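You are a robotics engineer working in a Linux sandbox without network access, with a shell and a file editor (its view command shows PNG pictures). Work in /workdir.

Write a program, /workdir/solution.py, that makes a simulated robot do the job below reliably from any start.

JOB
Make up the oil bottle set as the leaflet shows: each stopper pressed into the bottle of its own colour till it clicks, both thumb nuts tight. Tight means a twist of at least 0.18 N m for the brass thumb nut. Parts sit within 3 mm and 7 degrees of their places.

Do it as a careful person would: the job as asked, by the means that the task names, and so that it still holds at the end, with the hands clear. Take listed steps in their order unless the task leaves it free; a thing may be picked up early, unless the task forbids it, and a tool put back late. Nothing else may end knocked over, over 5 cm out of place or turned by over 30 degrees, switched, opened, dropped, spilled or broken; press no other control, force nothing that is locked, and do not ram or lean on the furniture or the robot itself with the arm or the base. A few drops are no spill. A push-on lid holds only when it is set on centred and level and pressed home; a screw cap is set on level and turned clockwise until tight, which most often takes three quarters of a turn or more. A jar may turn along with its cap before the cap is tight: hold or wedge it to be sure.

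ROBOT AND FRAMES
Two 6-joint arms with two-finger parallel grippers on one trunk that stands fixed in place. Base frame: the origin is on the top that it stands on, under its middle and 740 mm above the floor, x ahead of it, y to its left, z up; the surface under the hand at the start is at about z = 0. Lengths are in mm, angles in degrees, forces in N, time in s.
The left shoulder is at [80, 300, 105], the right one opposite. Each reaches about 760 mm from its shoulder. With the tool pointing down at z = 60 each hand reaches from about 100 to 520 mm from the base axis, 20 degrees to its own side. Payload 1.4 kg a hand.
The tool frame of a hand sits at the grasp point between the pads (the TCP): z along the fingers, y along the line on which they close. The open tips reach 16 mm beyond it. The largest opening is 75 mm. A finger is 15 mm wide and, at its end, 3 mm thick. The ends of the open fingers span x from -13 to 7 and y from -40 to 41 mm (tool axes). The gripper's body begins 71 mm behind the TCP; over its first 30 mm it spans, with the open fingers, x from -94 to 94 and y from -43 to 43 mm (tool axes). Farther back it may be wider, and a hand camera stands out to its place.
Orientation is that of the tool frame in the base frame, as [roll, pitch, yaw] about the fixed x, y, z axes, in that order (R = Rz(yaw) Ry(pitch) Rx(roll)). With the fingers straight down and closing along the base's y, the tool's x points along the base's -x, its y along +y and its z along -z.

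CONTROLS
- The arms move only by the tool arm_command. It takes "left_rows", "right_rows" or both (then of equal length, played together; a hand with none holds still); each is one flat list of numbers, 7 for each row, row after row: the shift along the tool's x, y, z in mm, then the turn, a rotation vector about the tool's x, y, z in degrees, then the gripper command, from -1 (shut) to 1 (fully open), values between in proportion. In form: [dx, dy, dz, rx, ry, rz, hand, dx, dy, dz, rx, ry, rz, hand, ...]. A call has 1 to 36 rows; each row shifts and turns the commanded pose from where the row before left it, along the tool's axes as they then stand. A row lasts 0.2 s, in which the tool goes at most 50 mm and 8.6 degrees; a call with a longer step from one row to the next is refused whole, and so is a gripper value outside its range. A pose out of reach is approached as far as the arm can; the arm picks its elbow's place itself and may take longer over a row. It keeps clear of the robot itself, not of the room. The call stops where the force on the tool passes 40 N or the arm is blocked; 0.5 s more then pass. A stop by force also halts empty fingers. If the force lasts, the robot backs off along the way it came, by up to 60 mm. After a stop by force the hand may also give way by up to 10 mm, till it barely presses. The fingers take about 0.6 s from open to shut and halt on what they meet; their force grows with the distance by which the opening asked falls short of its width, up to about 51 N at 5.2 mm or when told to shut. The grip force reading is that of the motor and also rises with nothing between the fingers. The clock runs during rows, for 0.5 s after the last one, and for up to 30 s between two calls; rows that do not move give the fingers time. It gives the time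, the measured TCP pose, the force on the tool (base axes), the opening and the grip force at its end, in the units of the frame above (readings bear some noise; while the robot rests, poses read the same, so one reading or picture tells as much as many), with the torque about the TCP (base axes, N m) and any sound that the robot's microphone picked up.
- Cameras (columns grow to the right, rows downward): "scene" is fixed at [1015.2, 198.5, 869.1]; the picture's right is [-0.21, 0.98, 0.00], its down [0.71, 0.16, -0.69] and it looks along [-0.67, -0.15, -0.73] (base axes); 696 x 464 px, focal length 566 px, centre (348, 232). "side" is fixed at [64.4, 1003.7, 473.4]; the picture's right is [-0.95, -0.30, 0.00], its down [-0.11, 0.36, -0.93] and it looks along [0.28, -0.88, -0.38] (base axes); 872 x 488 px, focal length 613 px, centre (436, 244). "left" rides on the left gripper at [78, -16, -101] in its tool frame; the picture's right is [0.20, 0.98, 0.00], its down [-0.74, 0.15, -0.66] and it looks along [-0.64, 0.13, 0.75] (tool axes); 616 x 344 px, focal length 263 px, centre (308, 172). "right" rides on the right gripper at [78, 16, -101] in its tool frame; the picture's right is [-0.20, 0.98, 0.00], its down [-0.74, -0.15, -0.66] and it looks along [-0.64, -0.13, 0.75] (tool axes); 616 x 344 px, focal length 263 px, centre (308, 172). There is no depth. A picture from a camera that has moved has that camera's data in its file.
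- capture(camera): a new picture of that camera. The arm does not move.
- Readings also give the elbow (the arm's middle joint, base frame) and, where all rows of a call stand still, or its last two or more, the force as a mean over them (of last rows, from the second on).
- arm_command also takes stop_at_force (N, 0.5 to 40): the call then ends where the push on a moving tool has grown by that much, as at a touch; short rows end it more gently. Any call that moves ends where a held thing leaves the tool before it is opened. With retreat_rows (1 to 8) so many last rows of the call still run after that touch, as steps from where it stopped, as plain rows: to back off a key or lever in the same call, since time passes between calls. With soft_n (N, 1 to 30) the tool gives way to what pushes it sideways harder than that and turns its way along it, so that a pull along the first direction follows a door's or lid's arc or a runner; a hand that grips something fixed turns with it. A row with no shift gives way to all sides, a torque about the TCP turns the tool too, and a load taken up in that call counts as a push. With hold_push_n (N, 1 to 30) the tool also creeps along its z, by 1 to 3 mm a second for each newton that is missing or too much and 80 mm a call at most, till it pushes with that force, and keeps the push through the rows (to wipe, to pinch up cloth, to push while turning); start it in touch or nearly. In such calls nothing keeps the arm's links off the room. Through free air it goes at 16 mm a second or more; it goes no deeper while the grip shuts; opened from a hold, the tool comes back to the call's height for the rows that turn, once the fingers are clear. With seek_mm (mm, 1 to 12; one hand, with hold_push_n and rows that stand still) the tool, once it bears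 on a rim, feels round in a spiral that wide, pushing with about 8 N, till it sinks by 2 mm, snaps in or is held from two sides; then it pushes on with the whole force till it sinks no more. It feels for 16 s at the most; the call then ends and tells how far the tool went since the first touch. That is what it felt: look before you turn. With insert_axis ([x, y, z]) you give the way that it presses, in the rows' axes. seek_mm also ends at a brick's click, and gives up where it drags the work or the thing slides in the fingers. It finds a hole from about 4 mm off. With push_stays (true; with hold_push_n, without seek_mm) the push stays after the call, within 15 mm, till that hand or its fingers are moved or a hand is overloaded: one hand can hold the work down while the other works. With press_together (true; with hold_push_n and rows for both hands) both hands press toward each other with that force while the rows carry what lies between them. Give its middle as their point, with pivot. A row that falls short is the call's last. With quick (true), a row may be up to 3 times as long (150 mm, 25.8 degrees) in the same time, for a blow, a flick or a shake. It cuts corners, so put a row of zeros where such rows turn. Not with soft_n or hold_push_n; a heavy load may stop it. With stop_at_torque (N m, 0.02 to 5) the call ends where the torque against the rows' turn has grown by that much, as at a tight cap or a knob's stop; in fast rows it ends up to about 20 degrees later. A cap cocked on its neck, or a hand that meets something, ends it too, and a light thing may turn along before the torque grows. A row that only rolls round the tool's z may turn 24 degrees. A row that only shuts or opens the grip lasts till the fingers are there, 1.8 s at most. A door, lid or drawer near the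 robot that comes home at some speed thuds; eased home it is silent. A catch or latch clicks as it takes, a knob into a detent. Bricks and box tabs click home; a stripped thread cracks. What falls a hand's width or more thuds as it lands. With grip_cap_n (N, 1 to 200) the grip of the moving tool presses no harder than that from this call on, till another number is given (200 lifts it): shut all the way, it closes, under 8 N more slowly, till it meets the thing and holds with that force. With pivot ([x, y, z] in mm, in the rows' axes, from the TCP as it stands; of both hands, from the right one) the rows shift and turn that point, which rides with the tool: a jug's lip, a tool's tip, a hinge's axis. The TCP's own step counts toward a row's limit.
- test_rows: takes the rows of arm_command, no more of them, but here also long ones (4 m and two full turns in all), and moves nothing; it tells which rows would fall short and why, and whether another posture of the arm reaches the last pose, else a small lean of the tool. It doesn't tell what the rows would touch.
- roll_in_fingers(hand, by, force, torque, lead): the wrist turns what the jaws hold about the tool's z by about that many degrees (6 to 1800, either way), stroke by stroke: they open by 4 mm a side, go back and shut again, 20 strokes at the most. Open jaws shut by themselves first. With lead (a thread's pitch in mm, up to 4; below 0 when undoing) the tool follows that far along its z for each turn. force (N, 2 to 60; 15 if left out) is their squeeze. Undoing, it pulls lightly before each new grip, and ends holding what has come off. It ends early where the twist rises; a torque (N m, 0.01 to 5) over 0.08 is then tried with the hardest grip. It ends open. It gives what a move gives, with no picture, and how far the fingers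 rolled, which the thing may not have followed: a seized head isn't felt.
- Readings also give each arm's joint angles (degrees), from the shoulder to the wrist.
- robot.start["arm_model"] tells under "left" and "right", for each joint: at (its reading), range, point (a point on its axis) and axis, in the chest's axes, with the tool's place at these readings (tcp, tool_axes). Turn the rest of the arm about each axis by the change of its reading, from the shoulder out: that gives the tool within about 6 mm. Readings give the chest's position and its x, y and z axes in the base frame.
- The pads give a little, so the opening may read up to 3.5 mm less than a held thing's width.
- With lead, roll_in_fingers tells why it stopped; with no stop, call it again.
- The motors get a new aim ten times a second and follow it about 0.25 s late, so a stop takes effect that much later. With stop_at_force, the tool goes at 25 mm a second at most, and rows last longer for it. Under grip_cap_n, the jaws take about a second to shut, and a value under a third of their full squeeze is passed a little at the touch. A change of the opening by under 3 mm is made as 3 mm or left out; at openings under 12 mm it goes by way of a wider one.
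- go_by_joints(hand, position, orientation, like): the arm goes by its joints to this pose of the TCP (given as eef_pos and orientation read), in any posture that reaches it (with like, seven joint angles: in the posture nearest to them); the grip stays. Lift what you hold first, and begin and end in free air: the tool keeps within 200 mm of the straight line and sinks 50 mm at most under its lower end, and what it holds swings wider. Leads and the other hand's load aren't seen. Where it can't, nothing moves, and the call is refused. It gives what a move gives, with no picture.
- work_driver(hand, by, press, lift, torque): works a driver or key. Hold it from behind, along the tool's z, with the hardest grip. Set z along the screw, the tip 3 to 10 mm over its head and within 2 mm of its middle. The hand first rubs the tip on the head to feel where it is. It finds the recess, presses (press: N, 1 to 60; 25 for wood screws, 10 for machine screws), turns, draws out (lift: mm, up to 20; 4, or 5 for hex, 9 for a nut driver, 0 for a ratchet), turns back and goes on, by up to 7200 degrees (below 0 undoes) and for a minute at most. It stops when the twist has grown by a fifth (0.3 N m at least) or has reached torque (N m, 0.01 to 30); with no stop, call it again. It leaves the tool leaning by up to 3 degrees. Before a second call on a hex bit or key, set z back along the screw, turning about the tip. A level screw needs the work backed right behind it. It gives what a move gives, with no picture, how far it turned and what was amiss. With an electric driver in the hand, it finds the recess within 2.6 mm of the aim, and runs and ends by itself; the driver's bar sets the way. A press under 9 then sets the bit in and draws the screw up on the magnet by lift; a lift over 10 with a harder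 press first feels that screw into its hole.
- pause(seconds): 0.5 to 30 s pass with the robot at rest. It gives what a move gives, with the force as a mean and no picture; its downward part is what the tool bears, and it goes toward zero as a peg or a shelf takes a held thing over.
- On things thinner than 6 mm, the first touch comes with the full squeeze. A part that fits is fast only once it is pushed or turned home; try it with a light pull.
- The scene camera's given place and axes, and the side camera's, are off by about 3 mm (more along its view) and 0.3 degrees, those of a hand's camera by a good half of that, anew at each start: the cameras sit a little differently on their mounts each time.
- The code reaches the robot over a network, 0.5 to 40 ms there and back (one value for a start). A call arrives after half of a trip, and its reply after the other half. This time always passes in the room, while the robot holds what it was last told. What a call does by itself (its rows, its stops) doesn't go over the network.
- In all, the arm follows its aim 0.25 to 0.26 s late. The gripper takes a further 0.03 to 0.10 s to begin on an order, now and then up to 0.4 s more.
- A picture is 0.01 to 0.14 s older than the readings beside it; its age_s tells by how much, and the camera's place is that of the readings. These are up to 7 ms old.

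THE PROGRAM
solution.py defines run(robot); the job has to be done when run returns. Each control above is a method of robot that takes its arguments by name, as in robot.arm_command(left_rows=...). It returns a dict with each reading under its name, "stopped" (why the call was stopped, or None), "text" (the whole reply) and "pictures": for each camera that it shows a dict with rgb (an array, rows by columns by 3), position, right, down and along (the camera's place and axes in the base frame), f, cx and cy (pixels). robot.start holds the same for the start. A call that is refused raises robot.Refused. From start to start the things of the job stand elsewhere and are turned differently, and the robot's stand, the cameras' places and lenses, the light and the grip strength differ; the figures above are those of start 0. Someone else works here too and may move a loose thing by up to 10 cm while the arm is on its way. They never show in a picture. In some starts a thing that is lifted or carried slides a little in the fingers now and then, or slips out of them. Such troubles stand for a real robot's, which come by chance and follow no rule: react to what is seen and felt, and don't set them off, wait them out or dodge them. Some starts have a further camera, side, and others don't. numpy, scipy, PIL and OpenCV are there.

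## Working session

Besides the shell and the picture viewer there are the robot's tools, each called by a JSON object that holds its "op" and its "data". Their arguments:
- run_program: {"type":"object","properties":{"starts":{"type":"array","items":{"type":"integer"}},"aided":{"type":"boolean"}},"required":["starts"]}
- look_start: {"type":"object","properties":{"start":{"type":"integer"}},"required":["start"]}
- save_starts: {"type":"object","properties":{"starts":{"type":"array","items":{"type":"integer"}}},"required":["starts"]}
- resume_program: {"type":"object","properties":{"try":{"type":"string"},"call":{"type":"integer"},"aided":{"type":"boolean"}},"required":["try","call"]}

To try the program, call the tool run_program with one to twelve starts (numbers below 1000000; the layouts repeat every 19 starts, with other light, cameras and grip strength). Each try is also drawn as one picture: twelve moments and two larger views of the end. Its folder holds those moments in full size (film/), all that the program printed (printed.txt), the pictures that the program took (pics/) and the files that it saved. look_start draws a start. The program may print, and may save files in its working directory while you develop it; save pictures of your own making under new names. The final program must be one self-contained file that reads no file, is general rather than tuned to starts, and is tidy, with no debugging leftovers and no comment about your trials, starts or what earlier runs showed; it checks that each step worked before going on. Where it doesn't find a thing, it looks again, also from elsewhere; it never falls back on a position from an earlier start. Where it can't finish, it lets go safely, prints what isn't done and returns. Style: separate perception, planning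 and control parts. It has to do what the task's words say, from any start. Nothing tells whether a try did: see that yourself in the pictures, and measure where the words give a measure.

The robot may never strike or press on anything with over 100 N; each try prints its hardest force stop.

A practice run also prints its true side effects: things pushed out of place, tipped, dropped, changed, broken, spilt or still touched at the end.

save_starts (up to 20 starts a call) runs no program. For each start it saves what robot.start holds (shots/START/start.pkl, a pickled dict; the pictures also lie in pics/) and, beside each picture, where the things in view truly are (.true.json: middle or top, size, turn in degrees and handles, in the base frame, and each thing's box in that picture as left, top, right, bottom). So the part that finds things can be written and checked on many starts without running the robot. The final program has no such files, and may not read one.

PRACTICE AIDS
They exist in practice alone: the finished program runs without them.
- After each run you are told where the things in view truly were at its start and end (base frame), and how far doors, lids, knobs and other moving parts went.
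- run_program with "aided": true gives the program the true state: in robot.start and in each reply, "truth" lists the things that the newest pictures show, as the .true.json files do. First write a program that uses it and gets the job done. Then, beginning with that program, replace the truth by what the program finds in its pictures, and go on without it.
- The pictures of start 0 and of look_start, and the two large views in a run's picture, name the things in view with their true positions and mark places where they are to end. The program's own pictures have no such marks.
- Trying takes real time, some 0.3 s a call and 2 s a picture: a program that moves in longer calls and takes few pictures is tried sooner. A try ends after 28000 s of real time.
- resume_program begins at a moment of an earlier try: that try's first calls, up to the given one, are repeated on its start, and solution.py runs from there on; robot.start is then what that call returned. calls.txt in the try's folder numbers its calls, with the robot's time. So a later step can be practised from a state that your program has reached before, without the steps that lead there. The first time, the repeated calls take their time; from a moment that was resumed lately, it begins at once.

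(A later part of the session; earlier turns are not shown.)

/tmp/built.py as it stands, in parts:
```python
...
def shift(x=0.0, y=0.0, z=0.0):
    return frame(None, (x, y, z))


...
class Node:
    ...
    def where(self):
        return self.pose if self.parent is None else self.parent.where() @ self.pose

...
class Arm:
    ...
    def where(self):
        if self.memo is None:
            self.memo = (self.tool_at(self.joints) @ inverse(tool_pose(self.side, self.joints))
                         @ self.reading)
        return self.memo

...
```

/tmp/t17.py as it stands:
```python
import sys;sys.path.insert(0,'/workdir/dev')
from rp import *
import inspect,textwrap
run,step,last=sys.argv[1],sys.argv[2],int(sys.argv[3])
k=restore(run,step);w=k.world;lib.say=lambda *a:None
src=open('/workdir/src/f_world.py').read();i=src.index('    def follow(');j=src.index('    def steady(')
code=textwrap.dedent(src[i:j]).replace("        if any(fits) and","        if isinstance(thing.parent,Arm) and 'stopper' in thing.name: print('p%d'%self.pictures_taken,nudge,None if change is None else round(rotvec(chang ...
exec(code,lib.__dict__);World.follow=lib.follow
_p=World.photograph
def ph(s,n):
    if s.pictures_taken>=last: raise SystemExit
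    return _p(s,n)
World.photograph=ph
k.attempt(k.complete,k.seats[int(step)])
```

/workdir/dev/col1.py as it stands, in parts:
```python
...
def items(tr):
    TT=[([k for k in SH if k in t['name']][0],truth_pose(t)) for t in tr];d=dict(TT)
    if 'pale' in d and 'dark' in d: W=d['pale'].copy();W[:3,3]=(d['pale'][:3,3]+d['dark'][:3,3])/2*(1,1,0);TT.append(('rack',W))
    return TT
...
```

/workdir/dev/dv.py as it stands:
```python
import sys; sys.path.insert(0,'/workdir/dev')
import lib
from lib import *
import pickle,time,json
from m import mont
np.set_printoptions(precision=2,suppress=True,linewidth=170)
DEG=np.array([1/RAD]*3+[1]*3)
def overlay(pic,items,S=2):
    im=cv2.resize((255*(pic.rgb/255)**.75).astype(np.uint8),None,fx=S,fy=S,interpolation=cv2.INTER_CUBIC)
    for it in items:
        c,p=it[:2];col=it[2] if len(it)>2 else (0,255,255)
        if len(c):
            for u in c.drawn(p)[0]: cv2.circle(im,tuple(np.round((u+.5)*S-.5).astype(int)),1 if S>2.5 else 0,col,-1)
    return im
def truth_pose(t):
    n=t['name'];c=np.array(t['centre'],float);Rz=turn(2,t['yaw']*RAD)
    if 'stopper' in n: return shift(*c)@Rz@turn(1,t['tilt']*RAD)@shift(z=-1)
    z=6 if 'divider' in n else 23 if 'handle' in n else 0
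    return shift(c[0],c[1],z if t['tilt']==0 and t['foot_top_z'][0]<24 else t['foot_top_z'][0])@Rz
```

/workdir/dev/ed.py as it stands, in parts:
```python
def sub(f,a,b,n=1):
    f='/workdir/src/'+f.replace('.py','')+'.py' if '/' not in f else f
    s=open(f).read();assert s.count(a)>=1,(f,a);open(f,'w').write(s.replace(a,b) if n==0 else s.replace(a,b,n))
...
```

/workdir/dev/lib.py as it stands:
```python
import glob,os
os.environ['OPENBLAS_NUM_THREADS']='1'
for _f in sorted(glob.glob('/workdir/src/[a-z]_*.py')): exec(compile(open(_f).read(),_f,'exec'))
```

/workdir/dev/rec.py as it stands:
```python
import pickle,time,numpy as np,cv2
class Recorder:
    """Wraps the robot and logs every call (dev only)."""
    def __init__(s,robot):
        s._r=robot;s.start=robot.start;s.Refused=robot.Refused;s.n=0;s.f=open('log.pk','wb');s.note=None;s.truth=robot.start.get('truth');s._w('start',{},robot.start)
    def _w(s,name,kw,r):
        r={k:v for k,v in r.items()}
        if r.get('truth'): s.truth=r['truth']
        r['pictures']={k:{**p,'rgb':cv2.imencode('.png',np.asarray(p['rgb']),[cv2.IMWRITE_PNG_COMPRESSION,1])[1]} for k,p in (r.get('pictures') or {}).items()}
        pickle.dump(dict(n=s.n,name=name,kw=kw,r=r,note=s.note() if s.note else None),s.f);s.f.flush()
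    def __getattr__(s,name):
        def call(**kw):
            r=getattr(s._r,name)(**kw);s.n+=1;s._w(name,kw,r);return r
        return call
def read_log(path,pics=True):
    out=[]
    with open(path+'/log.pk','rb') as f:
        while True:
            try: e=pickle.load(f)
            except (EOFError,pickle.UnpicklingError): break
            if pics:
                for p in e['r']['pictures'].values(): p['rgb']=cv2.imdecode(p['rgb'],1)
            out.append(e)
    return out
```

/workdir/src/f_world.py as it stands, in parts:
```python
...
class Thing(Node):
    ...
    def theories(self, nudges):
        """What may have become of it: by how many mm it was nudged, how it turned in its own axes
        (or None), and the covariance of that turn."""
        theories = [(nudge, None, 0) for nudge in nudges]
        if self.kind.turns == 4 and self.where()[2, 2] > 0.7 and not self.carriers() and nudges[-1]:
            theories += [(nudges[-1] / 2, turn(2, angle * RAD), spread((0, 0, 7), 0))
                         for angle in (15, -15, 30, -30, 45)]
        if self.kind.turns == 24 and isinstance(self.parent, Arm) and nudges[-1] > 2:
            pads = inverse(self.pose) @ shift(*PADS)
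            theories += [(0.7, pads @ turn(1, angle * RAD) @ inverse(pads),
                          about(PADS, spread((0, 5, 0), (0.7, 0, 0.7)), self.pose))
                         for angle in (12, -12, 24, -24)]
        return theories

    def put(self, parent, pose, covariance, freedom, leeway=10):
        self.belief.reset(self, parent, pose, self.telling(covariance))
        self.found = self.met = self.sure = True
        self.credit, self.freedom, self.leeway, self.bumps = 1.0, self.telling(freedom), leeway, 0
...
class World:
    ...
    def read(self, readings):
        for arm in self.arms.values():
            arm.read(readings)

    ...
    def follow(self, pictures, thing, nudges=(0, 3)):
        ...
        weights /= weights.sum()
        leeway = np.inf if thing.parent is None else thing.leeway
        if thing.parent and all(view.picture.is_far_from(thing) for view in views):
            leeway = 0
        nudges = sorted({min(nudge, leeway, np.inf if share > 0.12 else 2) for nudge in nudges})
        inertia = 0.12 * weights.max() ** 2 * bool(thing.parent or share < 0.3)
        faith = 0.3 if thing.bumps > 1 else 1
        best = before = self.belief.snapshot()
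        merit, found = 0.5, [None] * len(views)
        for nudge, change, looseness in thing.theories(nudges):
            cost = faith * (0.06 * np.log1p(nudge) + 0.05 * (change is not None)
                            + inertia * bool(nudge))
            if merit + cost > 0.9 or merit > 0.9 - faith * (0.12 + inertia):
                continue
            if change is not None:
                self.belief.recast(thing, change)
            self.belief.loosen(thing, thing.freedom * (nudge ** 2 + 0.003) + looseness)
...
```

```bash
cd /workdir && cat src/k_flow.py; cat src/h_control.py
```

```text
# ======================================================================
# Control: the job as a whole
# ======================================================================
class Job:
    """Fills the seats in the leaflet's order and mends what goes wrong on the way."""

    def __init__(self, robot):
        self.world = World(robot)
        self.crew = {}
        self.crew.update({arm: Worker(robot, self.world, arm, self.crew)
                          for arm in self.world.arms.values()})
        self.seats, self.label_votes = seats_of(self.world), 0.0

    def unfold(self):
        """Lifts both hands clear of the table, whatever stands on it."""
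        for arm, worker in self.crew.items():
            joints = worker.hand.joints() - (0, 25 * RAD, 0, 0, 0, 0)
            worker.hand.travel([joints, parking(arm.side)])

    def inspect(self, name):
        picture = self.world.inspect(name, self.seats)
        if self.world["caddy"].found and abs(self.label_votes) < 1.9:
            self.label_votes += self.world.label_votes(picture)

    def look_round(self):
        """Inspects the table through the fixed cameras and those of the empty hands."""
        for name in self.world.cameras:
            if name not in SIDES:
                self.inspect(name)
        for arm, worker in self.crew.items():
            with contextlib.suppress(NoWay):
                if not self.carrier():
                    worker.go(lookout(arm.side), 75)
                    self.inspect(arm.name)

    def look_at(self, points, distance):
        """Inspects some points from well above, through the nearer hand's camera."""
        place = points.mean(0)
        workers = self.carrier()[:1] if self.carrier() else self.crew.values()
        for worker in sorted(workers, key=lambda worker: -worker.arm.side * place[1]):
            with contextlib.suppress(NoWay):
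                if worker.view(points, facing(worker.arm.side, place), distance, lowest=200):
                    return self.inspect(worker.arm.name)

    def verify(self):
        """Has a closer look at the things that were seen only from afar."""
        for thing in self.world.known() * 2:
            if thing.found and not thing.sure and thing.checks < 2 and thing.name != "leaflet":
                say("verify", thing.name, thing.middle())
                thing.checks += 1
                self.look_at(thing.points(), 300)

    def search(self, wanted, views):
        """Looks where the table is least known, until none of the wanted things is missing."""
        self.verify()
        for _ in range(views):
            if not wanted():
                break
            say("search", [thing.name for thing in self.world.things if not thing.found])
            points = self.world.unseen_place()
            self.look_at(points, 330)
            self.world.coverage += 0.1 * (cdist(GROUND, points).min(1) < 50)
            self.verify()

    def survey(self):
        """Finds all things, and tells the dividers apart and the caddy's front from its back."""
        world, caddy, rack = self.world, self.world["caddy"], self.world["rack"]
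        self.look_round()
        self.search(lambda: any(not thing.found for thing in world.things), 12)
        for side in (-1, 1) * 2:
            if rack.found and not world.dividers_told:
                self.look_at(rack.points() + 40 * UP, 300 + 40 * side)
            if caddy.found and abs(self.label_votes) < 1.9:
                wall = corners((-40, 75 * side, 20), (40, 90 * side, 30))
                self.look_at(carry(caddy.where(), wall), 280)
        if abs(self.label_votes) < 0.5:
            raise Setback("the caddy's label hasn't been seen")
        if self.label_votes < 0:
            world.belief.recast(caddy, turn(2, np.pi))
        self.label_votes = np.inf

    def spares(self, name):
        """The known things of a name that haven't been seated."""
        seated = [seat.holder for seat in self.seats if seat.is_filled()]
        return [thing for thing in self.world.known() if thing.name == name and thing not in seated]

    def fetch(self, plan):
        """Plans a move, has a close look at its thing, plans anew and picks the thing up."""
        move, examined = plan(), []
        while np.isfinite(move.cost):
            worker, thing = self.crew[move.arm], move.thing
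            if (worker, thing) in examined:
                say("==", thing.name, worker.arm.name, "%.1f" % move.cost, "to", move.seat.support and move.seat.support.name, move.seat.pose[:3, 3], "hold", step_between(np.eye(4), move.hold @ inverse(POINTING_DOWN)) * DEG)
                worker.take(move)
                return worker, thing, move.seat
            lift, seen = grasps_of(thing.name).lift, thing.where()
            worker.examine(thing, worker.over(seen @ move.hold, lift, lift + 20))
            examined.append((worker, thing))
            change = np.abs(step_between(seen, thing.where()))
            if move.seat.support or (change > [0.1] * 3 + [8] * 3).any():
                move = plan()
        raise NoWay("no way found to take the next part to its place")

    def reconsider(self, name):
        """Has another look round the spare things of a name, for what only seems in the way."""
        world = self.world
        for thing in self.spares(name):
            self.look_at(thing.points(), 260)
        for thing in world.known():
            if thing.parent is None and not thing.sure and thing.name != "leaflet":
                world.refute(thing)
        self.search(lambda: any(thing.met and not thing.found for thing in world.things), 3)

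    def deliver(self, worker, thing, seat):
        """Sets a held thing into a seat, or on the table if that can't be reached as it is held."""
        cost, spin = Planner(self.world).setting(worker.arm, thing, seat)
        if seat.support and np.isfinite(cost):
            worker.examine(seat.support, Insertion(worker, thing, seat, spin).above())
            cost, spin = Planner(self.world).setting(worker.arm, thing, seat)
        if not np.isfinite(cost):
            return self.put_aside(worker, thing, seat if seat.support else None)
        Insertion(worker, thing, seat, spin).carry_out()
        lift = grasps_of(thing.name).lift
        try:
            seat.fast = seat.is_pressed() and worker.press()
        finally:
            worker.let_go(seat)
        worker.rise(lift, lift + 20)
        if seat.support is None:
            self.world.recheck(worker.arm.name, thing, 0)
        elif worker.sight(*thing.carriers(), thing, nudges=(0, 3))[-1] is False:
            say("released unseen", thing.name)
            self.confirm(worker, thing)

    def confirm(self, worker, thing):
        """Looks from other sides for a thing that didn't show in its seat."""
        for _ in range(3):
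            with contextlib.suppress(Setback):
                return worker.examine(thing, worker.hand.joints())
            if not thing.found:
                raise Setback("the %s isn't in its place" % thing.name)

    def put_aside(self, worker, thing, seat=None):
        """Sets a held thing on the table: a part where it suits, the caddy where it stood."""
        planner, stood = Planner(self.world), Seat(thing.name, None, worker.origin[1])
        if thing.name == "caddy" and np.isfinite(planner.setting(worker.arm, thing, stood)[0]):
            thing.fumbles.append((worker.arm, stood.pose @ inverse(thing.pose)))
            return self.deliver(worker, thing, stood)
        spot = planner.resting_place(worker.arm, thing, seat)
        if spot is None:
            raise Setback("no place found to put down the %s" % thing.name)
        self.deliver(worker, thing, spot)

    def carrier(self):
        """The worker that holds a thing, and that thing; or None."""
        laden = [(worker, worker.load()) for worker in self.crew.values() if worker.load()]
        return laden[0] if laden else None

    def place_caddy(self):
        """Moves the caddy to where both arms can work on it, if need be."""
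        caddy, left = self.world["caddy"], [seat for seat in self.seats if not seat.is_filled()]
        if self.carrier():
            self.put_aside(*self.carrier())
        stand = Planner(self.world).better_stand(left)
        if stand is None:
            return
        say("stand", stand.pose[:3, 3], yaw_of(stand.pose) / RAD)
        for thing in Planner(self.world).in_the_way(stand.pose, 16):
            self.deliver(*self.fetch(lambda: Planner(self.world).clearing(thing, stand)))
        self.deliver(*self.fetch(lambda: Planner(self.world).direct(caddy, stand)))

    def fill(self, seat):
        """Brings a thing into a seat, by way of the table if need be."""
        for _ in range(5):
            for distance in (200, 260):
                if seat.is_in_doubt() and seat.support in self.world.known():
                    self.look_at(carry(seat.place(), seat.holder.kind.bounds), distance)
            self.search(lambda: not self.world["caddy"].found
                        or not (seat.is_filled() or self.spares(seat.name)), 10)
            if seat.is_filled():
                return
            if not self.world["caddy"].found or not self.spares(seat.name):
                raise Setback("the caddy or the %s can't be found" % seat.name)
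            if self.carrier():
                worker, thing, goal = *self.carrier(), seat
                worker.check_hold(thing)
            else:
                worker, thing, goal = self.fetch(
                    lambda: Planner(self.world).next_move(self.spares(seat.name), seat))
            if thing.name != seat.name:
                self.put_aside(worker, thing)
            elif worker.clumsy and is_loose(thing) and goal is seat:
                self.put_aside(worker, thing, seat)
            else:
                self.deliver(worker, thing, goal)
        if not seat.is_filled():
            raise Setback("the %s isn't in its place yet" % seat.name)

    def fasten(self, seat):
        """Screws a seated nut tight, or presses a seated stopper home."""
        thing, planner = seat.holder, Planner(self.world)
        move, span = planner.swing(thing) if seat.name == "nut" else (planner.regrip(thing), 0)
        if not np.isfinite(move.cost):
            raise Setback("no way found to get at the %s" % thing.name)
        say("== fasten", thing.name, move.arm.name, "%.1f" % move.cost, span / RAD)
        worker = self.crew[move.arm]
        worker.examine(thing, worker.over(thing.where() @ move.hold, 24, 44))
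        if span:
            seat.fast = Screwing(worker, seat, move, span).carry_out()
        else:
            worker.reach(move)
            worker.hand.grip(0)
            seat.fast = worker.holds() and worker.press()
        worker.withdraw()
        if not seat.fast:
            thing.fumbles.append((move.arm, thing.where() @ move.hold))
            raise Setback("the %s isn't fast" % thing.name)

    def complete(self, seat):
        try:
            self.fill(seat)
        except NoWay:
            self.clear_away()
            self.reconsider(seat.name)
            raise
        if not seat.is_done():
            self.fasten(seat)

    def review(self):
        """Parks the hands and looks over the finished set once more."""
        caddy = self.world["caddy"]
        self.look_at(caddy.points(), 300)
        self.clear_away()
        self.look_round()
        if not caddy.found:
            raise Setback("the caddy isn't where it was")

    def clear_away(self):
        """Lifts the hands off their work and parks those that are empty."""
        for worker in self.crew.values():
            worker.withdraw()
        for name in self.world.cameras:
            if name not in SIDES and self.world["caddy"].found:
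                self.world.look([name], self.world["caddy"], nudges=(0, 3, 12, 45))
        for worker in self.crew.values():
            if not worker.load():
                worker.park()

    def attempt(self, step, *arguments):
        """Does a step, again after a setback; tells whether it worked."""
        for tries in range(7):
            try:
                if tries:
                    self.clear_away()
                    self.look_round()
                step(*arguments)
                return True
            except (Setback, self.world.robot.Refused, np.linalg.LinAlgError) as setback:
                print("Setback:", setback)
                say("SETBACK", setback)
        return False

    def open_seats(self):
        return [seat for seat in self.seats if not seat.is_done()]

    def perform(self):
        self.unfold()
        if not self.attempt(self.survey):
            return
        self.attempt(self.place_caddy)
        for _ in range(2 * len(self.seats)):
            if not self.open_seats() or not self.attempt(self.complete, self.open_seats()[0]):
                break
        self.attempt(self.review)

    def leave(self):
        """Puts down what a hand still holds, and parks the hands."""
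        if self.carrier():
            self.put_aside(*self.carrier())
        self.clear_away()


def run(robot):
    job = Job(robot)
    job.perform()
    job.attempt(job.leave)
    for seat in job.open_seats():
        lack = "fast" if seat.is_filled() else "in place"
        print("Not done: the %s isn't %s." % (seat.name, lack))
    if not job.open_seats():
        print("The set is made up.")
# ======================================================================
# Control: driving the arms
# ======================================================================
STICKING = np.array([0.18, 0.3, 0.25, 0.3, 0.25, 0.22]) * RAD
FADING = (2.2, -2.0, 1.7, -1.45, 1.2, -1.0, 0.8, -0.55, 0.3, 0)
LIGHT_GRIP, HARDEST_GRIP = 12, 200


class Setback(Exception):
    """A step went wrong in a way that a new attempt may mend."""


class NoWay(Setback):
    """An arm has no free way to where it was to go."""


class Hand:
    """Drives one arm through joint angles, given as its readings should show them.

    The joints stick and trail their command, so fine moves shake them a little and lead them
    by the lag that was last seen.

    clicked: whether a click was heard since the hand last reached for something."""

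    def __init__(self, robot, world, arm):
        self.robot, self.world, self.arm = robot, world, arm
        self.aim, self.width, self.lag = arm.reading.copy(), 75.0, np.zeros(6)
        self.weight, self.clicked = 0.0, False

    def joints(self):
        return joints_for(self.arm.side, self.arm.reading)

    def command(self):
        return joints_for(self.arm.side, self.aim)

    def read(self, reply):
        self.world.read(reply)
        self.clicked |= any(sound in str(reply.get("heard")) for sound in ("click", "snap"))

    def send(self, joints, width=None, **options):
        """Plays commanded joint angles, one set a row; tells whether all rows were played."""
        if not np.isfinite(joints).all():
            raise Setback("that is out of the %s arm's reach" % self.arm.name)
        self.width = float(np.clip(self.width if width is None else width, 0, 75))
        rows, aims = [], [self.aim]
        for aim in tool_pose(self.arm.side, np.array(joints)):
            size = np.linalg.norm(step_between(aims[-1], aim).reshape(2, 3), axis=1)
            for left in range(int(max(size / (8.4 * RAD, 49))) + 1, 0, -1):
                step = step_between(aims[-1], aim) / left
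                angles, way = (step[:3] / RAD).round(2), step[3:].round(1)
                rows.append([*way, *angles, self.width / 37.5 - 1])
                aims.append(nudged(aims[-1], np.r_[angles * RAD, way]))
        for first in range(0, len(rows), 36):
            flat = np.ravel(rows[first:first + 36]).tolist()
            reply = self.robot.arm_command(**{self.arm.name + "_rows": flat}, **options)
            self.read(reply)
            self.aim = aims[min(first + 36, len(rows))]
            say(*[line for line in reply["text"].split("\n") if "heard" in line or "stopped" in line or "out of reach" in line])
            if reply["stopped"]:
                self.anchor(reply)
                raise Setback("the %s arm was %s" % (self.arm.name, reply["stopped"]))
            if "out of reach" in reply["text"]:
                self.anchor(reply)
                return False
        return True

    def anchor(self, reply):
        """Makes the command known again, after the robot has cut some rows short."""
        name, self.aim = self.arm.name, self.arm.reading.copy()
        with contextlib.suppress(self.robot.Refused):
            self.read(self.robot.go_by_joints(
                hand=name, position=list(reply[name + "_eef_pos"]),
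                orientation=list(reply[name + "_orientation"]),
                like=list(reply[name + "_joint angles"])))

    def led(self, joints, push=0.0):
        """The command that holds these angles against the load's weight and pushes down there."""
        force = np.multiply.outer(push - self.weight, UP)
        return joints + self.lag - giving_way(self.arm.side, joints, force)

    def travel(self, path, pace=1.0):
        """Goes briskly through waypoints, easing into each."""
        rows, start = [], self.command()
        for end in self.led(np.asarray(path)):
            poses = tool_pose(self.arm.side, np.linspace(start, end, 12))
            steps = np.linalg.norm(step_between(poses[:-1], poses[1:]).reshape(-1, 2, 3), axis=2)
            count = int(17 / pace * (steps / (8 * RAD, 44)).max()) + 2
            part = np.linspace(0, 1, count + 1)[1:, None]
            rows += list(start + (end - start) * part ** 2 * (3 - 2 * part))
            start = end
        self.send(rows + rows[-1:])
        if self.distance_to(path[-1]) > 25:
            raise Setback("the %s arm was held up on its way" % self.arm.name)

    def distance_to(self, joints):
        """How far the hand is from its pose at these joint angles, in mm, turning counted in."""
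        step = step_between(self.arm.reading, tool_pose(self.arm.side, np.nan_to_num(joints)))
        return np.linalg.norm(step[3:]) + 100 * np.linalg.norm(step[:3])

    def check_near(self, target):
        """Fine moves aren't planned round obstacles, so they have to be short."""
        if self.distance_to(target) > 75:
            raise Setback("the %s hand is too far from its work" % self.arm.name)

    def shaken(self, goal, strength):
        """Rows that shake the joints round a goal, less and less."""
        way = np.where(goal > self.command(), 1, -1)
        return [goal + way * STICKING * size for size in FADING if abs(size) <= 2.2 * strength]

    def settle(self, target, strength=1.0):
        """Goes the short way to joint angles in free air and shakes the joints into place."""
        self.check_near(target)
        goal = self.led(target)
        count = int(joint_distance(target, self.joints()) / (1.5 * RAD))
        rows = list(np.linspace(self.command(), goal, count + 1)[1:])
        if self.send(rows + self.shaken(goal, strength)):
            self.lag += 0.3 * np.clip(target - self.joints(), -0.4 * RAD, 0.4 * RAD)

    def twist(self, target, push):
        """Strains toward joint angles, and gives the clockwise twist that the hand then bears.
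        Shaking takes most of the joints' friction out of that reading."""
        self.check_near(target)
        goal = self.led(target, push)
        self.send([goal] + self.shaken(goal, 0.55) + [goal] * 2)
        return self.arm.torque[2]

    def glide(self, targets, shake=1.3, push=0.0):
        """Goes through joint angles, one set a row, keeping the joints from sticking."""
        self.check_near(targets[0])
        signs = (-1) ** (np.arange(len(targets))[:, None] + np.array([0, 0, 1, 0, 0, 1]))
        goals = self.led(targets, push)
        rows = list(goals + signs * STICKING * shake)
        tail = [goals[-1] + signs[-1] * STICKING * shake * size for size in (-0.7, 0.4, 0)]
        self.send(rows + tail)

    def grip(self, width, force=HARDEST_GRIP):
        """Sets the fingers; a light grip takes longer to shut."""
        rows = [self.command()] * (4 if width or force == HARDEST_GRIP else 6)
        return self.send(rows, width, grip_cap_n=force)
```

```bash
cd /workdir && cat dev/ed.py && python - <<'E'
import sys;sys.path.insert(0,'dev')
from ed import *
sub('src/f_world.py','''                         for angle in (12, -12, 24, -24)]
        return theories
''','''                         for angle in (12, -12, 24, -24)]
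        if isinstance(self.parent, Arm) and nudges[-1] > 2 and self.kind.size > 60:
            down = -self.where()[2, :3]
            theories += [(3, shift(*depth * down), 0) for depth in (12, 20)]
        return theories
''')
E
sed -i "s/'stopper' in thing.name/sys.argv[4] in thing.name/; s/None if change is None else round(rotvec(change\[:3,:3\])@thing.pose\[1,:3\]\/RAD)/None if change is None else (round(rotvec(change[:3,:3])@thing.pose[1,:3]\/RAD),round(change[2,3]))/" /tmp/t17.py; sed -i 's/^exec(code/lib.sys=sys;exec(code/' /tmp/t17.py
python - <<'E'
import sys;sys.path.insert(0,'/workdir/dev')
from rp import *
for n,k in KINDS.items(): print(n,round(k.size),k.turns,k.weight)
E
timeout 500 python /tmp/t17.py 050_start1027 5 166 bottle 2>&1 | tail -70
```

```text
def sub(f,a,b,n=1):
    f='/workdir/src/'+f.replace('.py','')+'.py' if '/' not in f else f
    s=open(f).read();assert s.count(a)>=1,(f,a);open(f,'w').write(s.replace(a,b) if n==0 else s.replace(a,b,n))
def between(f,a,b,new):
    """replace from a (inclusive) up to b (exclusive; None = end)"""
    f='/workdir/src/'+f.replace('.py','')+'.py' if '/' not in f else f
    s=open(f).read();i=s.index(a);j=len(s) if b is None else s.index(b,i+len(a));open(f,'w').write(s[:i]+new+s[j:])
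caddy 312 2 3.8
pale divider 135 2 0.1
dark divider 135 2 0.1
handle 194 2 0.4
rack 176 1 0.1
rest 143 2 0.1
block 215 2 0.1
leaflet 523 1 0.1
collar 58 24 0.1
nut 40 24 0.4
black bottle 146 4 2.3
black stopper 50 24 0.1
green bottle 146 4 2.3
green stopper 50 24 0.1
blue bottle 146 4 2.3
blue stopper 50 24 0.1
white bottle 146 4 2.3
white stopper 50 24 0.1
p159 0 None [None] [1.] cost 0.00 worth 0.350 tilt 0
p159 2 None [(np.float32(0.55), 5)] [1.] cost 0.19 worth 0.328 tilt 4
p159 7 None [(np.float32(0.73), 23)] [1.] cost 0.24 worth 0.354 tilt 1
p159 3.5 (0, 0) [None] [1.] cost 0.26 worth 0.090 tilt 0
p159 3.5 (0, 0) [(np.float32(0.55), 4)] [1.] cost 0.26 worth 0.263 tilt 4
p159 3.5 (0, 0) [None] [1.] cost 0.26 worth 0.090 tilt 0
p159 3.5 (0, 0) [None] [1.] cost 0.26 worth 0.090 tilt 0
p159 3.5 (0, 0) [None] [1.] cost 0.26 worth 0.090 tilt 0
p159 3 (0, -12) [None] [1.] cost 0.25 worth 0.097 tilt 0
p159 3 (0, -20) [(np.float32(0.75), 5)] [1.] cost 0.25 worth 0.462 tilt 3
p161 0 None [(np.float32(0.64), 7), None] [0.55 0.45] cost 0.00 worth 0.487 tilt 3
p166 0 None [None, None, (np.float32(0.56), 1), None] [0.27 0.32 0.21 0.21] cost 0.00 worth 0.392 tilt 1
p166 2 None [None, None, (np.float32(0.59), 2), None] [0.27 0.32 0.21 0.21] cost 0.08 worth 0.319 tilt 2
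p166 7 None [None, (np.float32(0.74), 17), (np.float32(0.75), 1), (np.float32(0.61), 0)] [0.27 0.32 0.21 0.21] cost 0.14 worth 0.437 tilt 4
p166 3.5 (0, 0) [(np.float32(0.55), 6), None, None, None] [0.27 0.32 0.21 0.21] cost 0.15 worth 0.244 tilt 2
p166 3.5 (0, 0) [None, None, (np.float32(0.58), 2), None] [0.27 0.32 0.21 0.21] cost 0.15 worth 0.242 tilt 1
p166 3.5 (0, 0) [None, None, None, None] [0.27 0.32 0.21 0.21] cost 0.15 worth 0.198 tilt 1
p166 3.5 (0, 0) [None, None, (np.float32(0.67), 1), None] [0.27 0.32 0.21 0.21] cost 0.15 worth 0.262 tilt 1
p166 3.5 (0, 0) [None, None, (np.float32(0.63), 6), None] [0.27 0.32 0.21 0.21] cost 0.15 worth 0.248 tilt 1
p166 3 (0, -12) [(np.float32(0.66), 7), None, (np.float32(0.79), 0), (np.float32(0.57), 0)] [0.27 0.32 0.21 0.21] cost 0.15 worth 0.415 tilt 2
p166 3 (0, -20) [(np.float32(0.66), 5), None, (np.float32(0.79), 0), (np.float32(0.6), 0)] [0.27 0.32 0.21 0.21] cost 0.15 worth 0.423 tilt 2
```

```bash
cd /workdir && cat dev/ov.py | head -30; cat dev/rp.py; grep -n "class Fit" -A75 src/e_vision.py
```

```text
import sys,glob,cv2,numpy as np
run=sorted(glob.glob('/workdir/runs/'+sys.argv[1]+'*'))[-1];ids=eval(sys.argv[2]);S=float(sys.argv[3]) if len(sys.argv)>3 else .5
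c=eval(sys.argv[4]) if len(sys.argv)>4 else None;ims=[]
for i in ids:
    im=cv2.imread(f'{run}/ov/{i}.jpg')
    if im is None: continue
    if c: t=im[:28,:c[2]-c[0]];im=np.vstack([t,im[c[1]:c[3],c[0]:c[2]]])
    else: im=cv2.resize(im,(1232,688))
    ims.append(cv2.resize(im,None,fx=S,fy=S,interpolation=cv2.INTER_AREA))
n=max(1,min(len(ims),1900//ims[0].shape[1]));ims+=[ims[0]*0]*(-len(ims)%n)
cv2.imwrite('/workdir/v/a.jpg',np.vstack([np.hstack(ims[k:k+n]) for k in range(0,len(ims),n)]))
from dbg import *
from rec import read_log
import glob,dbg
class Fake:
    class Refused(Exception): pass
    def __init__(s,L,n): s.L=L;s.i=n;s.start=L[0]['r'];s.n=n
    def __getattr__(s,name):
        def call(**kw):
            s.i+=1;s.n+=1
            while s.L[s.i]['name']=='capture' and (name!='capture' or s.L[s.i]['kw']!=kw): s.i+=1;s.n+=1
            e=s.L[s.i];assert e['name']==name,(e['name'],name,s.i);r=dict(e['r'])
            r['pictures']={k:{**p,'rgb':cv2.imdecode(p['rgb'],1)} for k,p in r['pictures'].items()};return r
        return call
def rundir(run): return sorted(glob.glob('/workdir/runs/'+run+'*'))[-1]
def restore(run,step):
    d=rundir(run);L=read_log(d,False);p=glob.glob(f'{d}/state_*_{step}.pkl')[0];n=int(os.path.basename(p).split('_')[1])
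    i=[j for j,e in enumerate(L) if e['n']==n];F=Fake(L,i[-1] if i else 0);S['r']=F;k=load_state(p,F)
    os.makedirs('/tmp/rp',exist_ok=True);os.chdir('/tmp/rp');lib.say=lambda *a:print('#%d p%d'%(F.n,k.world.pictures_taken),*[fm(x) for x in a]);return k
def aims(run):
    L=read_log(rundir(run),False);W={h:Arm(Belief(),h,L[0]['r']) for h in SIDES};A={h:W[h].reading.copy() for h in SIDES};out=[]
    for e in L[1:]:
        if e['name']!='arm_command': continue
        for h in SIDES:
            if h+'_rows' in e['kw']:
                Q=[]
                for r in np.reshape(e['kw'][h+'_rows'],(-1,7)): A[h]=nudged(A[h],np.r_[r[3:6]*RAD,r[:3]]);Q.append(joints_for(SIDES[h],A[h]))
                W[h].read(e['r']);out.append((e['n'],h,np.array(Q),joints_for(SIDES[h],W[h].reading),W[h].force,W[h].torque,e['r']))
                if e['r']['stopped']: A[h]=W[h].reading.copy()
    return out
264:class Fit:
265-    """A contour's pose, drawn onto the picture's edges from a start, under a prior.
266-
267-    Blur and shading make a silhouette look a little too wide or too narrow, which is not to be
268-    taken for nearness; so its swelling, in pixels, is fitted along."""
269-
270-    def __init__(self, contour, start, prior, covariance, reaches=(3, 2.5, 2)):
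271-        self.contour, self.pose, self.length = contour, start, contour.length()
272-        scale = contour.picture.focal / np.linalg.norm(carry(start, contour.points.mean(0)))
273-        swelling = 0.2 ** 2 + (0.05 * scale) ** 2
274-        doubt = block_diag(covariance, swelling)
275-        for reach in reaches:
276-            offsets, clear = contour.offsets(self.pose, reach)
277-            pixels, normals = contour.drawn(self.pose)
278-            slopes = np.c_[np.einsum("na,nai->ni", normals, contour.slopes(self.pose)),
279-                           contour.outer]
280-            trust = np.sqrt(20 * self.length) / len(pixels) / (0.25 * reach) ** 2
281-            away, step = np.r_[step_between(self.pose, prior), 0], np.zeros(7)
282-            for _ in range(4):
283-                weights = trust * clear / (1 + ((offsets - slopes @ step) / (0.25 * reach)) ** 2)
284-                information, pull = (slopes.T * weights) @ slopes, (slopes.T * weights) @ offsets
285-                step = away + doubt @ np.linalg.solve(np.eye(7) + information @ doubt,
286-                                                      pull - information @ away)
287-            self.pose = nudged(self.pose, step[:6])
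288-        share = information[:6, 6] / (information[6, 6] + 1 / swelling)
289-        self.information = information[:6, :6] - np.outer(share, information[6, :6])
290-        self.pull = pull[:6] - share * pull[6] - self.information @ step[:6]
291-        matches = (np.abs(offsets - slopes @ step) < 0.9) * np.minimum(2.5 * clear, 1)
292-        self.matched = matches[contour.paints != FAINT].mean()
293-        away = step_between(self.pose, prior)
294-        self.surprise = away @ np.linalg.solve(covariance + spread(0.1, 0.2), away)
295-
296-    def merit(self):
297-        return self.matched - 0.006 * self.surprise
298-
299-    def painted(self):
300-        """How much of what lies just inside the contour has the right paint."""
301-        contour = self.contour
302-        pixels, normals = contour.drawn(self.pose)
303-        inside = [sample(contour.picture.paint(PAINTS[paint]),
304-                         (pixels - 1.5 * normals)[None, contour.paints == paint])[0]
305-                  for paint in set(contour.paints) - {CREASE, FAINT}]
306-        return min([part.mean() for part in inside if len(part) > 0.2 * len(contour)], default=0)
307-
308-    def measurement(self, scale=0.0):
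309-        """The pose, information and pull for the filter, less what the shapes may be off, in their
310-        places and by so much of their size."""
311-        sight = np.r_[np.zeros(3), self.contour.points.mean(0) - inverse(self.pose)[:3, 3]]
312-        doubt = spread(0.1, 0.15) + np.outer(sight, sight) * scale ** 2
313-        soften = np.linalg.inv(np.eye(6) + self.information @ doubt)
314-        return self.pose, soften @ self.information, soften @ self.pull
315-
316-
317-class Camera(Node):
318-    """A camera that is fixed in the room or rides on an arm."""
319-
320-    def __init__(self, belief, data, arm=None):
321-        axes = np.array([data["right"], data["down"], data["along"]]).T
322-        pose = frame(Rotation.from_matrix(axes).as_matrix(), data["position"])
323-        if arm:
324-            super().__init__(belief, arm, inverse(arm.reading) @ pose, spread(0.2, 1.8))
325-        else:
326-            super().__init__(belief, None, pose, spread(0.35, (3, 3, 6)))
327-        self.data, self.tones = data, []
328-
329-    def blockers(self, opening):
330-        back = inverse(self.pose)
331-        return [Solid(carry(back, solid.points)) for solid in gripper_solids(opening)]
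332-
333-    def lens(self, opening=None):
334-        return Lens(self.data, self.blockers(opening) if self.parent else [])
335-
336-    def develop(self, data):
337-        return Picture(data, self, self.blockers(self.parent.opening) if self.parent else [])
338-
339-    def table_tone(self, tones):
```

```bash
cd /workdir && cat src/d_belief.py | sed -n 1,140p; grep -n "bottle" src/b_shapes.py src/g_quest.py
```

```text
# ======================================================================
# Perception: what is known about the arms, the cameras and the things
# ======================================================================
class Belief:
    """One Kalman filter over the errors of all poses."""

    def __init__(self):
        self.covariance = np.zeros((0, 0))
        self.nodes = []

    def enrol(self, node, covariance):
        start = len(self.covariance)
        self.covariance = block_diag(self.covariance, covariance)
        self.nodes.append(node)
        return slice(start, len(self.covariance))

    def between(self, first, second):
        """The second node's pose in the first's axes (None: the room's), and its derivative."""
        pose, change = second.locate()
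        if first is None:
            return pose, change
        base, base_change = first.locate()
        pose = inverse(base) @ pose
        return pose, change - adjoint(inverse(pose)) @ base_change

    def expect(self, first, second):
        """The second node's pose in the first's axes, and its covariance."""
        pose, change = self.between(first, second)
        return pose, change @ self.covariance @ change.T

    def observe(self, first, second, pose, information, pull=np.zeros(6)):
        """Takes in a measured pose of the second node in the first's axes.  A step x from
        that pose costs x information x / 2 - pull x."""
        total = np.zeros(len(self.covariance))
        for _ in range(3):
            now, change = self.between(first, second)
            shared = self.covariance @ change.T
            gain = shared @ np.linalg.inv(np.eye(6) + information @ change @ shared)
            step = gain @ (pull - information @ (step_between(pose, now) - change @ total)) - total
            total += step
            for node in self.nodes:
                node.correct(step[node.slot])
            if np.abs(change @ step)[:3].max() < 0.3 * RAD:
                break
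        self.covariance -= gain @ information @ shared.T
        self.covariance = (self.covariance + self.covariance.T) / 2

    def snapshot(self):
        return self.covariance.copy(), [dict(vars(node)) for node in self.nodes]

    def restore(self, snapshot):
        self.covariance = snapshot[0].copy()
        for node, state in zip(self.nodes, snapshot[1]):
            vars(node).update(state)

    def loosen(self, node, covariance):
        self.covariance[node.slot, node.slot] += covariance

    def reset(self, node, parent, pose, covariance):
        node.parent, node.pose = parent, pose
        self.covariance[node.slot] = self.covariance[:, node.slot] = 0
        self.loosen(node, covariance)

    def recast(self, node, change):
        """Moves a node's own axes by a pose."""
        node.pose, back = node.pose @ change, adjoint(inverse(change))
        self.covariance[node.slot] = back @ self.covariance[node.slot]
        self.covariance[:, node.slot] = self.covariance[:, node.slot] @ back.T
        node.freedom = back @ node.freedom @ back.T

    def hand_over(self, node, parent):
        """From now on the node rides on this parent."""
        node.pose, change = self.between(parent, node)
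        node.parent = parent
        self.covariance[node.slot] = change @ self.covariance
        self.covariance[:, node.slot] = self.covariance @ change.T


class Node:
    """A pose in the filter.  It rides on its parent, or stands in the room."""

    def __init__(self, belief, parent, pose, covariance):
        self.belief, self.parent, self.pose = belief, parent, pose
        self.slot = belief.enrol(self, covariance)

    def locate(self):
        """The pose in the room, and its derivative by the filter's state."""
        if self.parent is None:
            pose, change = self.pose, np.zeros((6, len(self.belief.covariance)))
        else:
            pose, change = self.parent.locate()
            pose, change = pose @ self.pose, adjoint(inverse(self.pose)) @ change
        change[:, self.slot] += np.eye(6)
        return pose, change

    def where(self):
        return self.pose if self.parent is None else self.parent.where() @ self.pose

    def correct(self, step):
        if step.any():
            self.pose = nudged(self.pose, step)


class Arm:
    """An arm's readings, and by how much its tool truly lies off them.

    The errors are, six of each: the joints' zeros, their sag under weight, the base's pose, the
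    joints' slack (which changes as they move) and the tool's slack.  The readings are about right
    for the tool's place in the middle of its reach, so the base's shift offsets the zeros there."""

    MIDDLE = np.array([0, 20, -8, -12, 0, 0]) * RAD
    ZERO = np.array([1.5, 1.0, 0.7, 3.0, 2.5, 2.5]) * RAD
    SAG = np.array([0, 0.06, 0.11, 0.26, 0.7, 0]) * RAD
    BASE = np.array([0, -0.8 * RAD, 0, 0, 0, 2.5])
    SLACK = np.r_[np.array([0.1, 0.1, 0.1, 0.15, 0.2, 0.25]) * RAD, [0.05 * RAD] * 3, [0.7] * 3]

    def __init__(self, belief, name, readings):
        self.belief, self.name, self.side = belief, name, SIDES[name]
        self.errors, offsets = np.r_[np.zeros(6), self.SAG, self.BASE, np.zeros(12)], np.eye(30)
        offsets[15:18, :6] = -(tool_pose(self.side, self.MIDDLE)[:3, :3]
                               @ joint_effects(self.side, self.MIDDLE)[3:])
        self.prior = offsets @ block_diag(np.diag(np.r_[self.ZERO, 0.6 * self.SAG] ** 2),
                                          spread(0.35, 3), np.diag(self.SLACK ** 2)) @ offsets.T
        self.slot = belief.enrol(self, self.prior)
        self.joints = self.memo = None
        self.read(readings)

    def read(self, readings):
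        """Takes in new readings; the slack is the less known the farther the joints went."""
        value = {key[len(self.name) + 1:]: item for key, item in readings.items()
                 if key.startswith(self.name + "_")}
        joints = (np.array(value["joint angles"])[[0, 1, 3, 4, 5, 6]] - (0, 0, 90, 90, 90, 0)) * RAD
        joints *= (-self.side, 1, 1, 1, self.side, self.side)
        if self.joints is not None:
            way = np.linalg.norm(joints - self.joints) / RAD
            self.unsettle(way / 40 + min(way, 2) / 25)
        self.joints, self.memo = joints, None
        self.reading = frame(Rotation.from_euler("xyz", value["orientation"], degrees=True)
                             .as_matrix(), value["eef_pos"])
        self.opening, self.torque = value["opening"], np.array(value["wrist_torque"])
src/b_shapes.py:198:def bottle_shape(paint):
src/b_shapes.py:348:    KINDS[_colour + " bottle"] = Kind(
src/b_shapes.py:349:        bottle_shape(_colour),
src/g_quest.py:52:    if sort == "bottle":
src/g_quest.py:167:    caddy, bottles = world["caddy"], [world[colour + " bottle"] for colour in COLOURS]
src/g_quest.py:170:            *[Seat(colour + " bottle", caddy, shift(*CELLS[colour], 9), [54, 34], 1.5)
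src/g_quest.py:172:            *[Seat("collar", bottle, shift(z=91.5), [36.5], 1.2, 6) for bottle in bottles],
src/g_quest.py:173:            *[Seat(colour + " stopper", bottle, shift(z=128), [16], 1.2)
src/g_quest.py:174:              for colour, bottle in zip(COLOURS, bottles)],
src/g_quest.py:232:        A lying bottle is best not taken by its neck, about which it would swing."""
src/g_quest.py:239:        if thing.name.endswith("bottle") and pose[2, 2] < 0.5:
```

```bash
cd /workdir && cat dev/dbg.py | head -80; grep -n "white bottle" runs/050_start1027/say.txt | sed -n 1,30p | cut -c1-220
```

```text
from dv import *
import lib,os
from rec import Recorder
T0=time.time();S={'w':None,'r':None}
def fm(a): return '['+' '.join('%.1f'%v for v in a)+']' if isinstance(a,np.ndarray) else str(a)
def say(*a):
    if not a: return
    with open('say.txt','a') as f: f.write('%d #%d p%d '%(time.time()-T0,S['r'].n,S['w'].pictures_taken if S['w'] else 0)+' '.join(fm(x) for x in a)+'\n')
lib.say=say;lib.probe=lambda s:'';lib.DEG=DEG
_look=World.look
def look(s,names,*focus,**k):
    S['w']=s;r=_look(s,names,*focus,**k);os.makedirs('ov',exist_ok=True)
    for i,p in enumerate(s.pictures):
        it=[];n=s.pictures_taken-len(names)+1+i;R=[s.verdicts[t].get(p) for t in focus]
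        for t,f in zip(focus,R):
            T=s.belief.between(p.camera,t)[0];it.append((Contour(p,t.kind.shape,T,s.scenery(p,[t])),T,(0,255,255) if f else (255,0,0)))
        im=overlay(p,it,2);cv2.putText(im,'p%d '%n+' '.join('%s %s'%(t.name,'%.2f'%f.matched if f else f) for t,f in zip(focus,R)),(5,22),0,.7,(255,255,0),2)
        cv2.imwrite('ov/%d.jpg'%n,im[...,::-1],[1,85])
    return r
World.look=look
def wrap(robot):
    S['r']=Recorder(robot);return S['r']
def save_state(k,name):
    r=k.world.robot;k.world.robot=None;pic=k.world.pictures;k.world.pictures=[];k.world.verdicts={}
    for h in k.crew.values(): h.hand.robot=None
    kinds=[t.kind for t in k.world.things]
    for t in k.world.things: t.kind=None
    pickle.dump(k,open(f'state_{r.n}_{name}.pkl','wb'))
    for t,x in zip(k.world.things,kinds): t.kind=x
    k.world.robot=r;k.world.pictures=pic
    for h in k.crew.values(): h.hand.robot=r
def load_state(path,r):
    k=pickle.load(open(path,'rb'));k.world.robot=r;r.n=int(os.path.basename(path).split('_')[1]);S['w']=k.world;k.world.pictures=[]
    for t in k.world.things: t.kind=KINDS[t.name]
    for h in k.crew.values(): h.hand.robot=r
    return k
def tr(key):
    return [(t['centre'],t['yaw'],t['tilt']) for t in S['r'].truth or [] if key in t['name']]
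86:919 #327 p155 == white bottle right 4.2 to caddy [-29.5 -30.0 9.0] hold [-11.8 -28.4 -43.9 -1.3 1.3 115.2]
88:930 #335 p158 gripped white bottle opening 24.1
97:984 #363 p176 SETBACK the white bottle doesn't come to rest in its place
101:1020 #380 p189 SETBACK the white bottle doesn't come to rest in its place
105:1055 #397 p202 SETBACK the white bottle doesn't come to rest in its place
109:1080 #413 p215 SETBACK the white bottle doesn't come to rest in its place
113:1107 #429 p228 SETBACK the white bottle doesn't come to rest in its place
117:1132 #445 p241 SETBACK the white bottle doesn't come to rest in its place
121:1158 #461 p254 SETBACK the white bottle doesn't come to rest in its place
125:1193 #477 p265 SETBACK the white bottle doesn't come to rest in its place
129:1218 #490 p275 SETBACK the white bottle doesn't come to rest in its place
133:1241 #503 p285 SETBACK the white bottle doesn't come to rest in its place
```

```bash
cd /workdir && python - <<'E'
import sys;sys.path.insert(0,'dev')
from ed import *
sub('f_world','''        if self.kind.turns == 24 and isinstance(self.parent, Arm) and nudges[-1] > 2:
''','''        if not isinstance(self.parent, Arm) or nudges[-1] <= 2:
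            return theories
        if self.kind.turns == 24:
''') if 0 else None
print(open('src/f_world.py').read()[2300:3700])
sub('f_world','merit, found = 0.5, [None] * len(views)','merit, found = 0.42 if isinstance(thing.parent, Arm) else 0.5, [None] * len(views)')
E
timeout 500 python /tmp/t17.py 050_start1027 5 176 bottle 2>&1 | sed 's/np.float32//g' | tail -70; python dev/ov.py 050_start1027 "[159,163,164,165,166,167]" 0.5
```

```text
[-1]:
            theories += [(nudges[-1] / 2, turn(2, angle * RAD), spread((0, 0, 7), 0))
                         for angle in (15, -15, 30, -30, 45)]
        if self.kind.turns == 24 and isinstance(self.parent, Arm) and nudges[-1] > 2:
            pads = inverse(self.pose) @ shift(*PADS)
            theories += [(0.7, pads @ turn(1, angle * RAD) @ inverse(pads),
                          about(PADS, spread((0, 5, 0), (0.7, 0, 0.7)), self.pose))
                         for angle in (12, -12, 24, -24)]
        if isinstance(self.parent, Arm) and nudges[-1] > 2 and self.kind.size > 60:
            down = -self.where()[2, :3]
            theories += [(3, shift(*depth * down), 0) for depth in (12, 20)]
        return theories

    def put(self, parent, pose, covariance, freedom, leeway=10):
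        self.belief.reset(self, parent, pose, self.telling(covariance))
        self.found = self.met = self.sure = True
        self.credit, self.freedom, self.leeway, self.bumps = 1.0, self.telling(freedom), leeway, 0


def is_loose(thing):
    """Whether a thing is one of the parts that may stand anywhere on the table."""
    return thing.name.split()[-1] in ("bottle", "collar", "nut", "stopper")


def level_spread(pose, degrees, millimetres):
    """A covariance in a pose's axes, from standard deviations along those of the room."""
    back = adjoint(frame(pose[:3, :3].T))
    return bac
p159 0 None [None] [1.] cost 0.00 worth 0.350 tilt 0
p159 2 None [((0.55), 5)] [1.] cost 0.19 worth 0.328 tilt 4
p159 7 None [((0.73), 23)] [1.] cost 0.24 worth 0.354 tilt 1
p159 3.5 (0, 0) [None] [1.] cost 0.26 worth 0.090 tilt 0
p159 3.5 (0, 0) [((0.55), 4)] [1.] cost 0.26 worth 0.263 tilt 4
p159 3.5 (0, 0) [None] [1.] cost 0.26 worth 0.090 tilt 0
p159 3.5 (0, 0) [None] [1.] cost 0.26 worth 0.090 tilt 0
p159 3.5 (0, 0) [None] [1.] cost 0.26 worth 0.090 tilt 0
p159 3 (0, -12) [None] [1.] cost 0.25 worth 0.097 tilt 0
p159 3 (0, -20) [((0.75), 5)] [1.] cost 0.25 worth 0.462 tilt 3
Setback: the right arm was held up on its way
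Traceback (most recent call last):
  File "/tmp/t17.py", line 14, in <module>
    k.attempt(k.complete,k.seats[int(step)])
    ~~~~~~~~~^^^^^^^^^^^^^^^^^^^^^^^^^^^^^^^
  File "/workdir/src/k_flow.py", line 254, in attempt
    self.clear_away()
    ~~~~~~~~~~~~~~~^^
  File "/workdir/src/k_flow.py", line 244, in clear_away
    self.world.look([name], self.world["caddy"], nudges=(0, 3, 12, 45))
    ~~~~~~~~~~~~~~~^^^^^^^^^^^^^^^^^^^^^^^^^^^^^^^^^^^^^^^^^^^^^^^^^^^^
  File "/workdir/dev/dbg.py", line 12, in look
    S['w']=s;r=_look(s,names,*focus,**k);os.makedirs('ov',exist_ok=True)
               ~~~~~^^^^^^^^^^^^^^^^^^^^
  File "/workdir/src/f_world.py", line 320, in look
    self.pictures, verdicts = [self.photograph(name) for name in names], {}
                               ~~~~~~~~~~~~~~~^^^^^^
  File "/tmp/t17.py", line 12, in ph
    return _p(s,n)
  File "/workdir/src/f_world.py", line 152, in photograph
    picture = camera.develop(self.robot.capture(camera=name)["pictures"][name])
                             ~~~~~~~~~~~~~~~~~~^^^^^^^^^^^^^
  File "/workdir/dev/rp.py", line 11, in call
    e=s.L[s.i];assert e['name']==name,(e['name'],name,s.i);r=dict(e['r'])
                      ^^^^^^^^^^^^^^^
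AssertionError: ('arm_command', 'capture', 342)
```

```bash
cd /workdir && sed -i 's/^_p=World.photograph/Hand.distance_to=lambda s,j:0\n_p=World.photograph/' /tmp/t17.py && rm -rf /tmp/rp/ov; timeout 500 python /tmp/t17.py 050_start1027 5 176 bottle 2>&1 | sed 's/np.float32//g' | grep -v "^ " | tail -60; ls /tmp/rp/ov; mkdir -p runs/999_rp && rm -rf runs/999_rp/ov && cp -r /tmp/rp/ov runs/999_rp/ && python dev/ov.py 999_rp "[159,163,164,165,166,167]" 0.5
```

```text
p159 0 None [None] [1.] cost 0.00 worth 0.350 tilt 0
p159 2 None [((0.55), 5)] [1.] cost 0.19 worth 0.328 tilt 4
p159 7 None [((0.73), 23)] [1.] cost 0.24 worth 0.354 tilt 1
p159 3.5 (0, 0) [None] [1.] cost 0.26 worth 0.090 tilt 0
p159 3.5 (0, 0) [((0.55), 4)] [1.] cost 0.26 worth 0.263 tilt 4
p159 3.5 (0, 0) [None] [1.] cost 0.26 worth 0.090 tilt 0
p159 3.5 (0, 0) [None] [1.] cost 0.26 worth 0.090 tilt 0
p159 3.5 (0, 0) [None] [1.] cost 0.26 worth 0.090 tilt 0
p159 3 (0, -12) [None] [1.] cost 0.25 worth 0.097 tilt 0
p159 3 (0, -20) [((0.75), 5)] [1.] cost 0.25 worth 0.462 tilt 3
p164 0 None [((0.57), 4), ((0.7), 2), ((0.75), 1), ((0.57), 0)] [0.25 0.31 0.22 0.22] cost 0.00 worth 0.640 tilt 1
p164 2 None [((0.68), 9), None, ((0.76), 0), ((0.6), 0)] [0.25 0.31 0.22 0.22] cost 0.08 worth 0.483 tilt 2
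p164 7 None [((0.71), 4), None, ((0.77), 1), ((0.58), 0)] [0.25 0.31 0.22 0.22] cost 0.14 worth 0.437 tilt 2
p164 3.5 (0, 0) [((0.72), 9), None, ((0.77), 0), ((0.59), 0)] [0.25 0.31 0.22 0.22] cost 0.15 worth 0.419 tilt 2
p164 3.5 (0, 0) [((0.72), 9), ((0.55), 3), ((0.77), 2), ((0.6), 0)] [0.25 0.31 0.22 0.22] cost 0.15 worth 0.476 tilt 2
p164 3.5 (0, 0) [((0.65), 7), None, ((0.65), 2), None] [0.25 0.31 0.22 0.22] cost 0.15 worth 0.326 tilt 3
p164 3.5 (-1, 0) [((0.58), 7), None, ((0.67), 1), None] [0.25 0.31 0.22 0.22] cost 0.15 worth 0.314 tilt 3
p164 3.5 (1, 0) [((0.54), 4), None, ((0.64), 2), None] [0.25 0.31 0.22 0.22] cost 0.15 worth 0.299 tilt 3
p164 3 (0, -12) [((0.62), 5), None, ((0.53), 0), None] [0.25 0.31 0.22 0.22] cost 0.15 worth 0.302 tilt 2
p164 3 (0, -20) [None, None, ((0.53), 1), None] [0.25 0.31 0.22 0.22] cost 0.15 worth 0.244 tilt 1
Traceback (most recent call last):
AssertionError: ('arm_command', 'capture', 349)
155.jpg
156.jpg
157.jpg
158.jpg
159.jpg
160.jpg
161.jpg
162.jpg
163.jpg
164.jpg[ WARN:0@0.025] global loadsave.cpp:275 findDecoder imread_('/workdir/runs/999_rp/ov/165.jpg'): can't open/read file: check file path/integrity
[ WARN:0@0.025] global loadsave.cpp:275 findDecoder imread_('/workdir/runs/999_rp/ov/166.jpg'): can't open/read file: check file path/integrity
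[ WARN:0@0.025] global loadsave.cpp:275 findDecoder imread_('/workdir/runs/999_rp/ov/167.jpg'): can't open/read file: check file path/integrity
```

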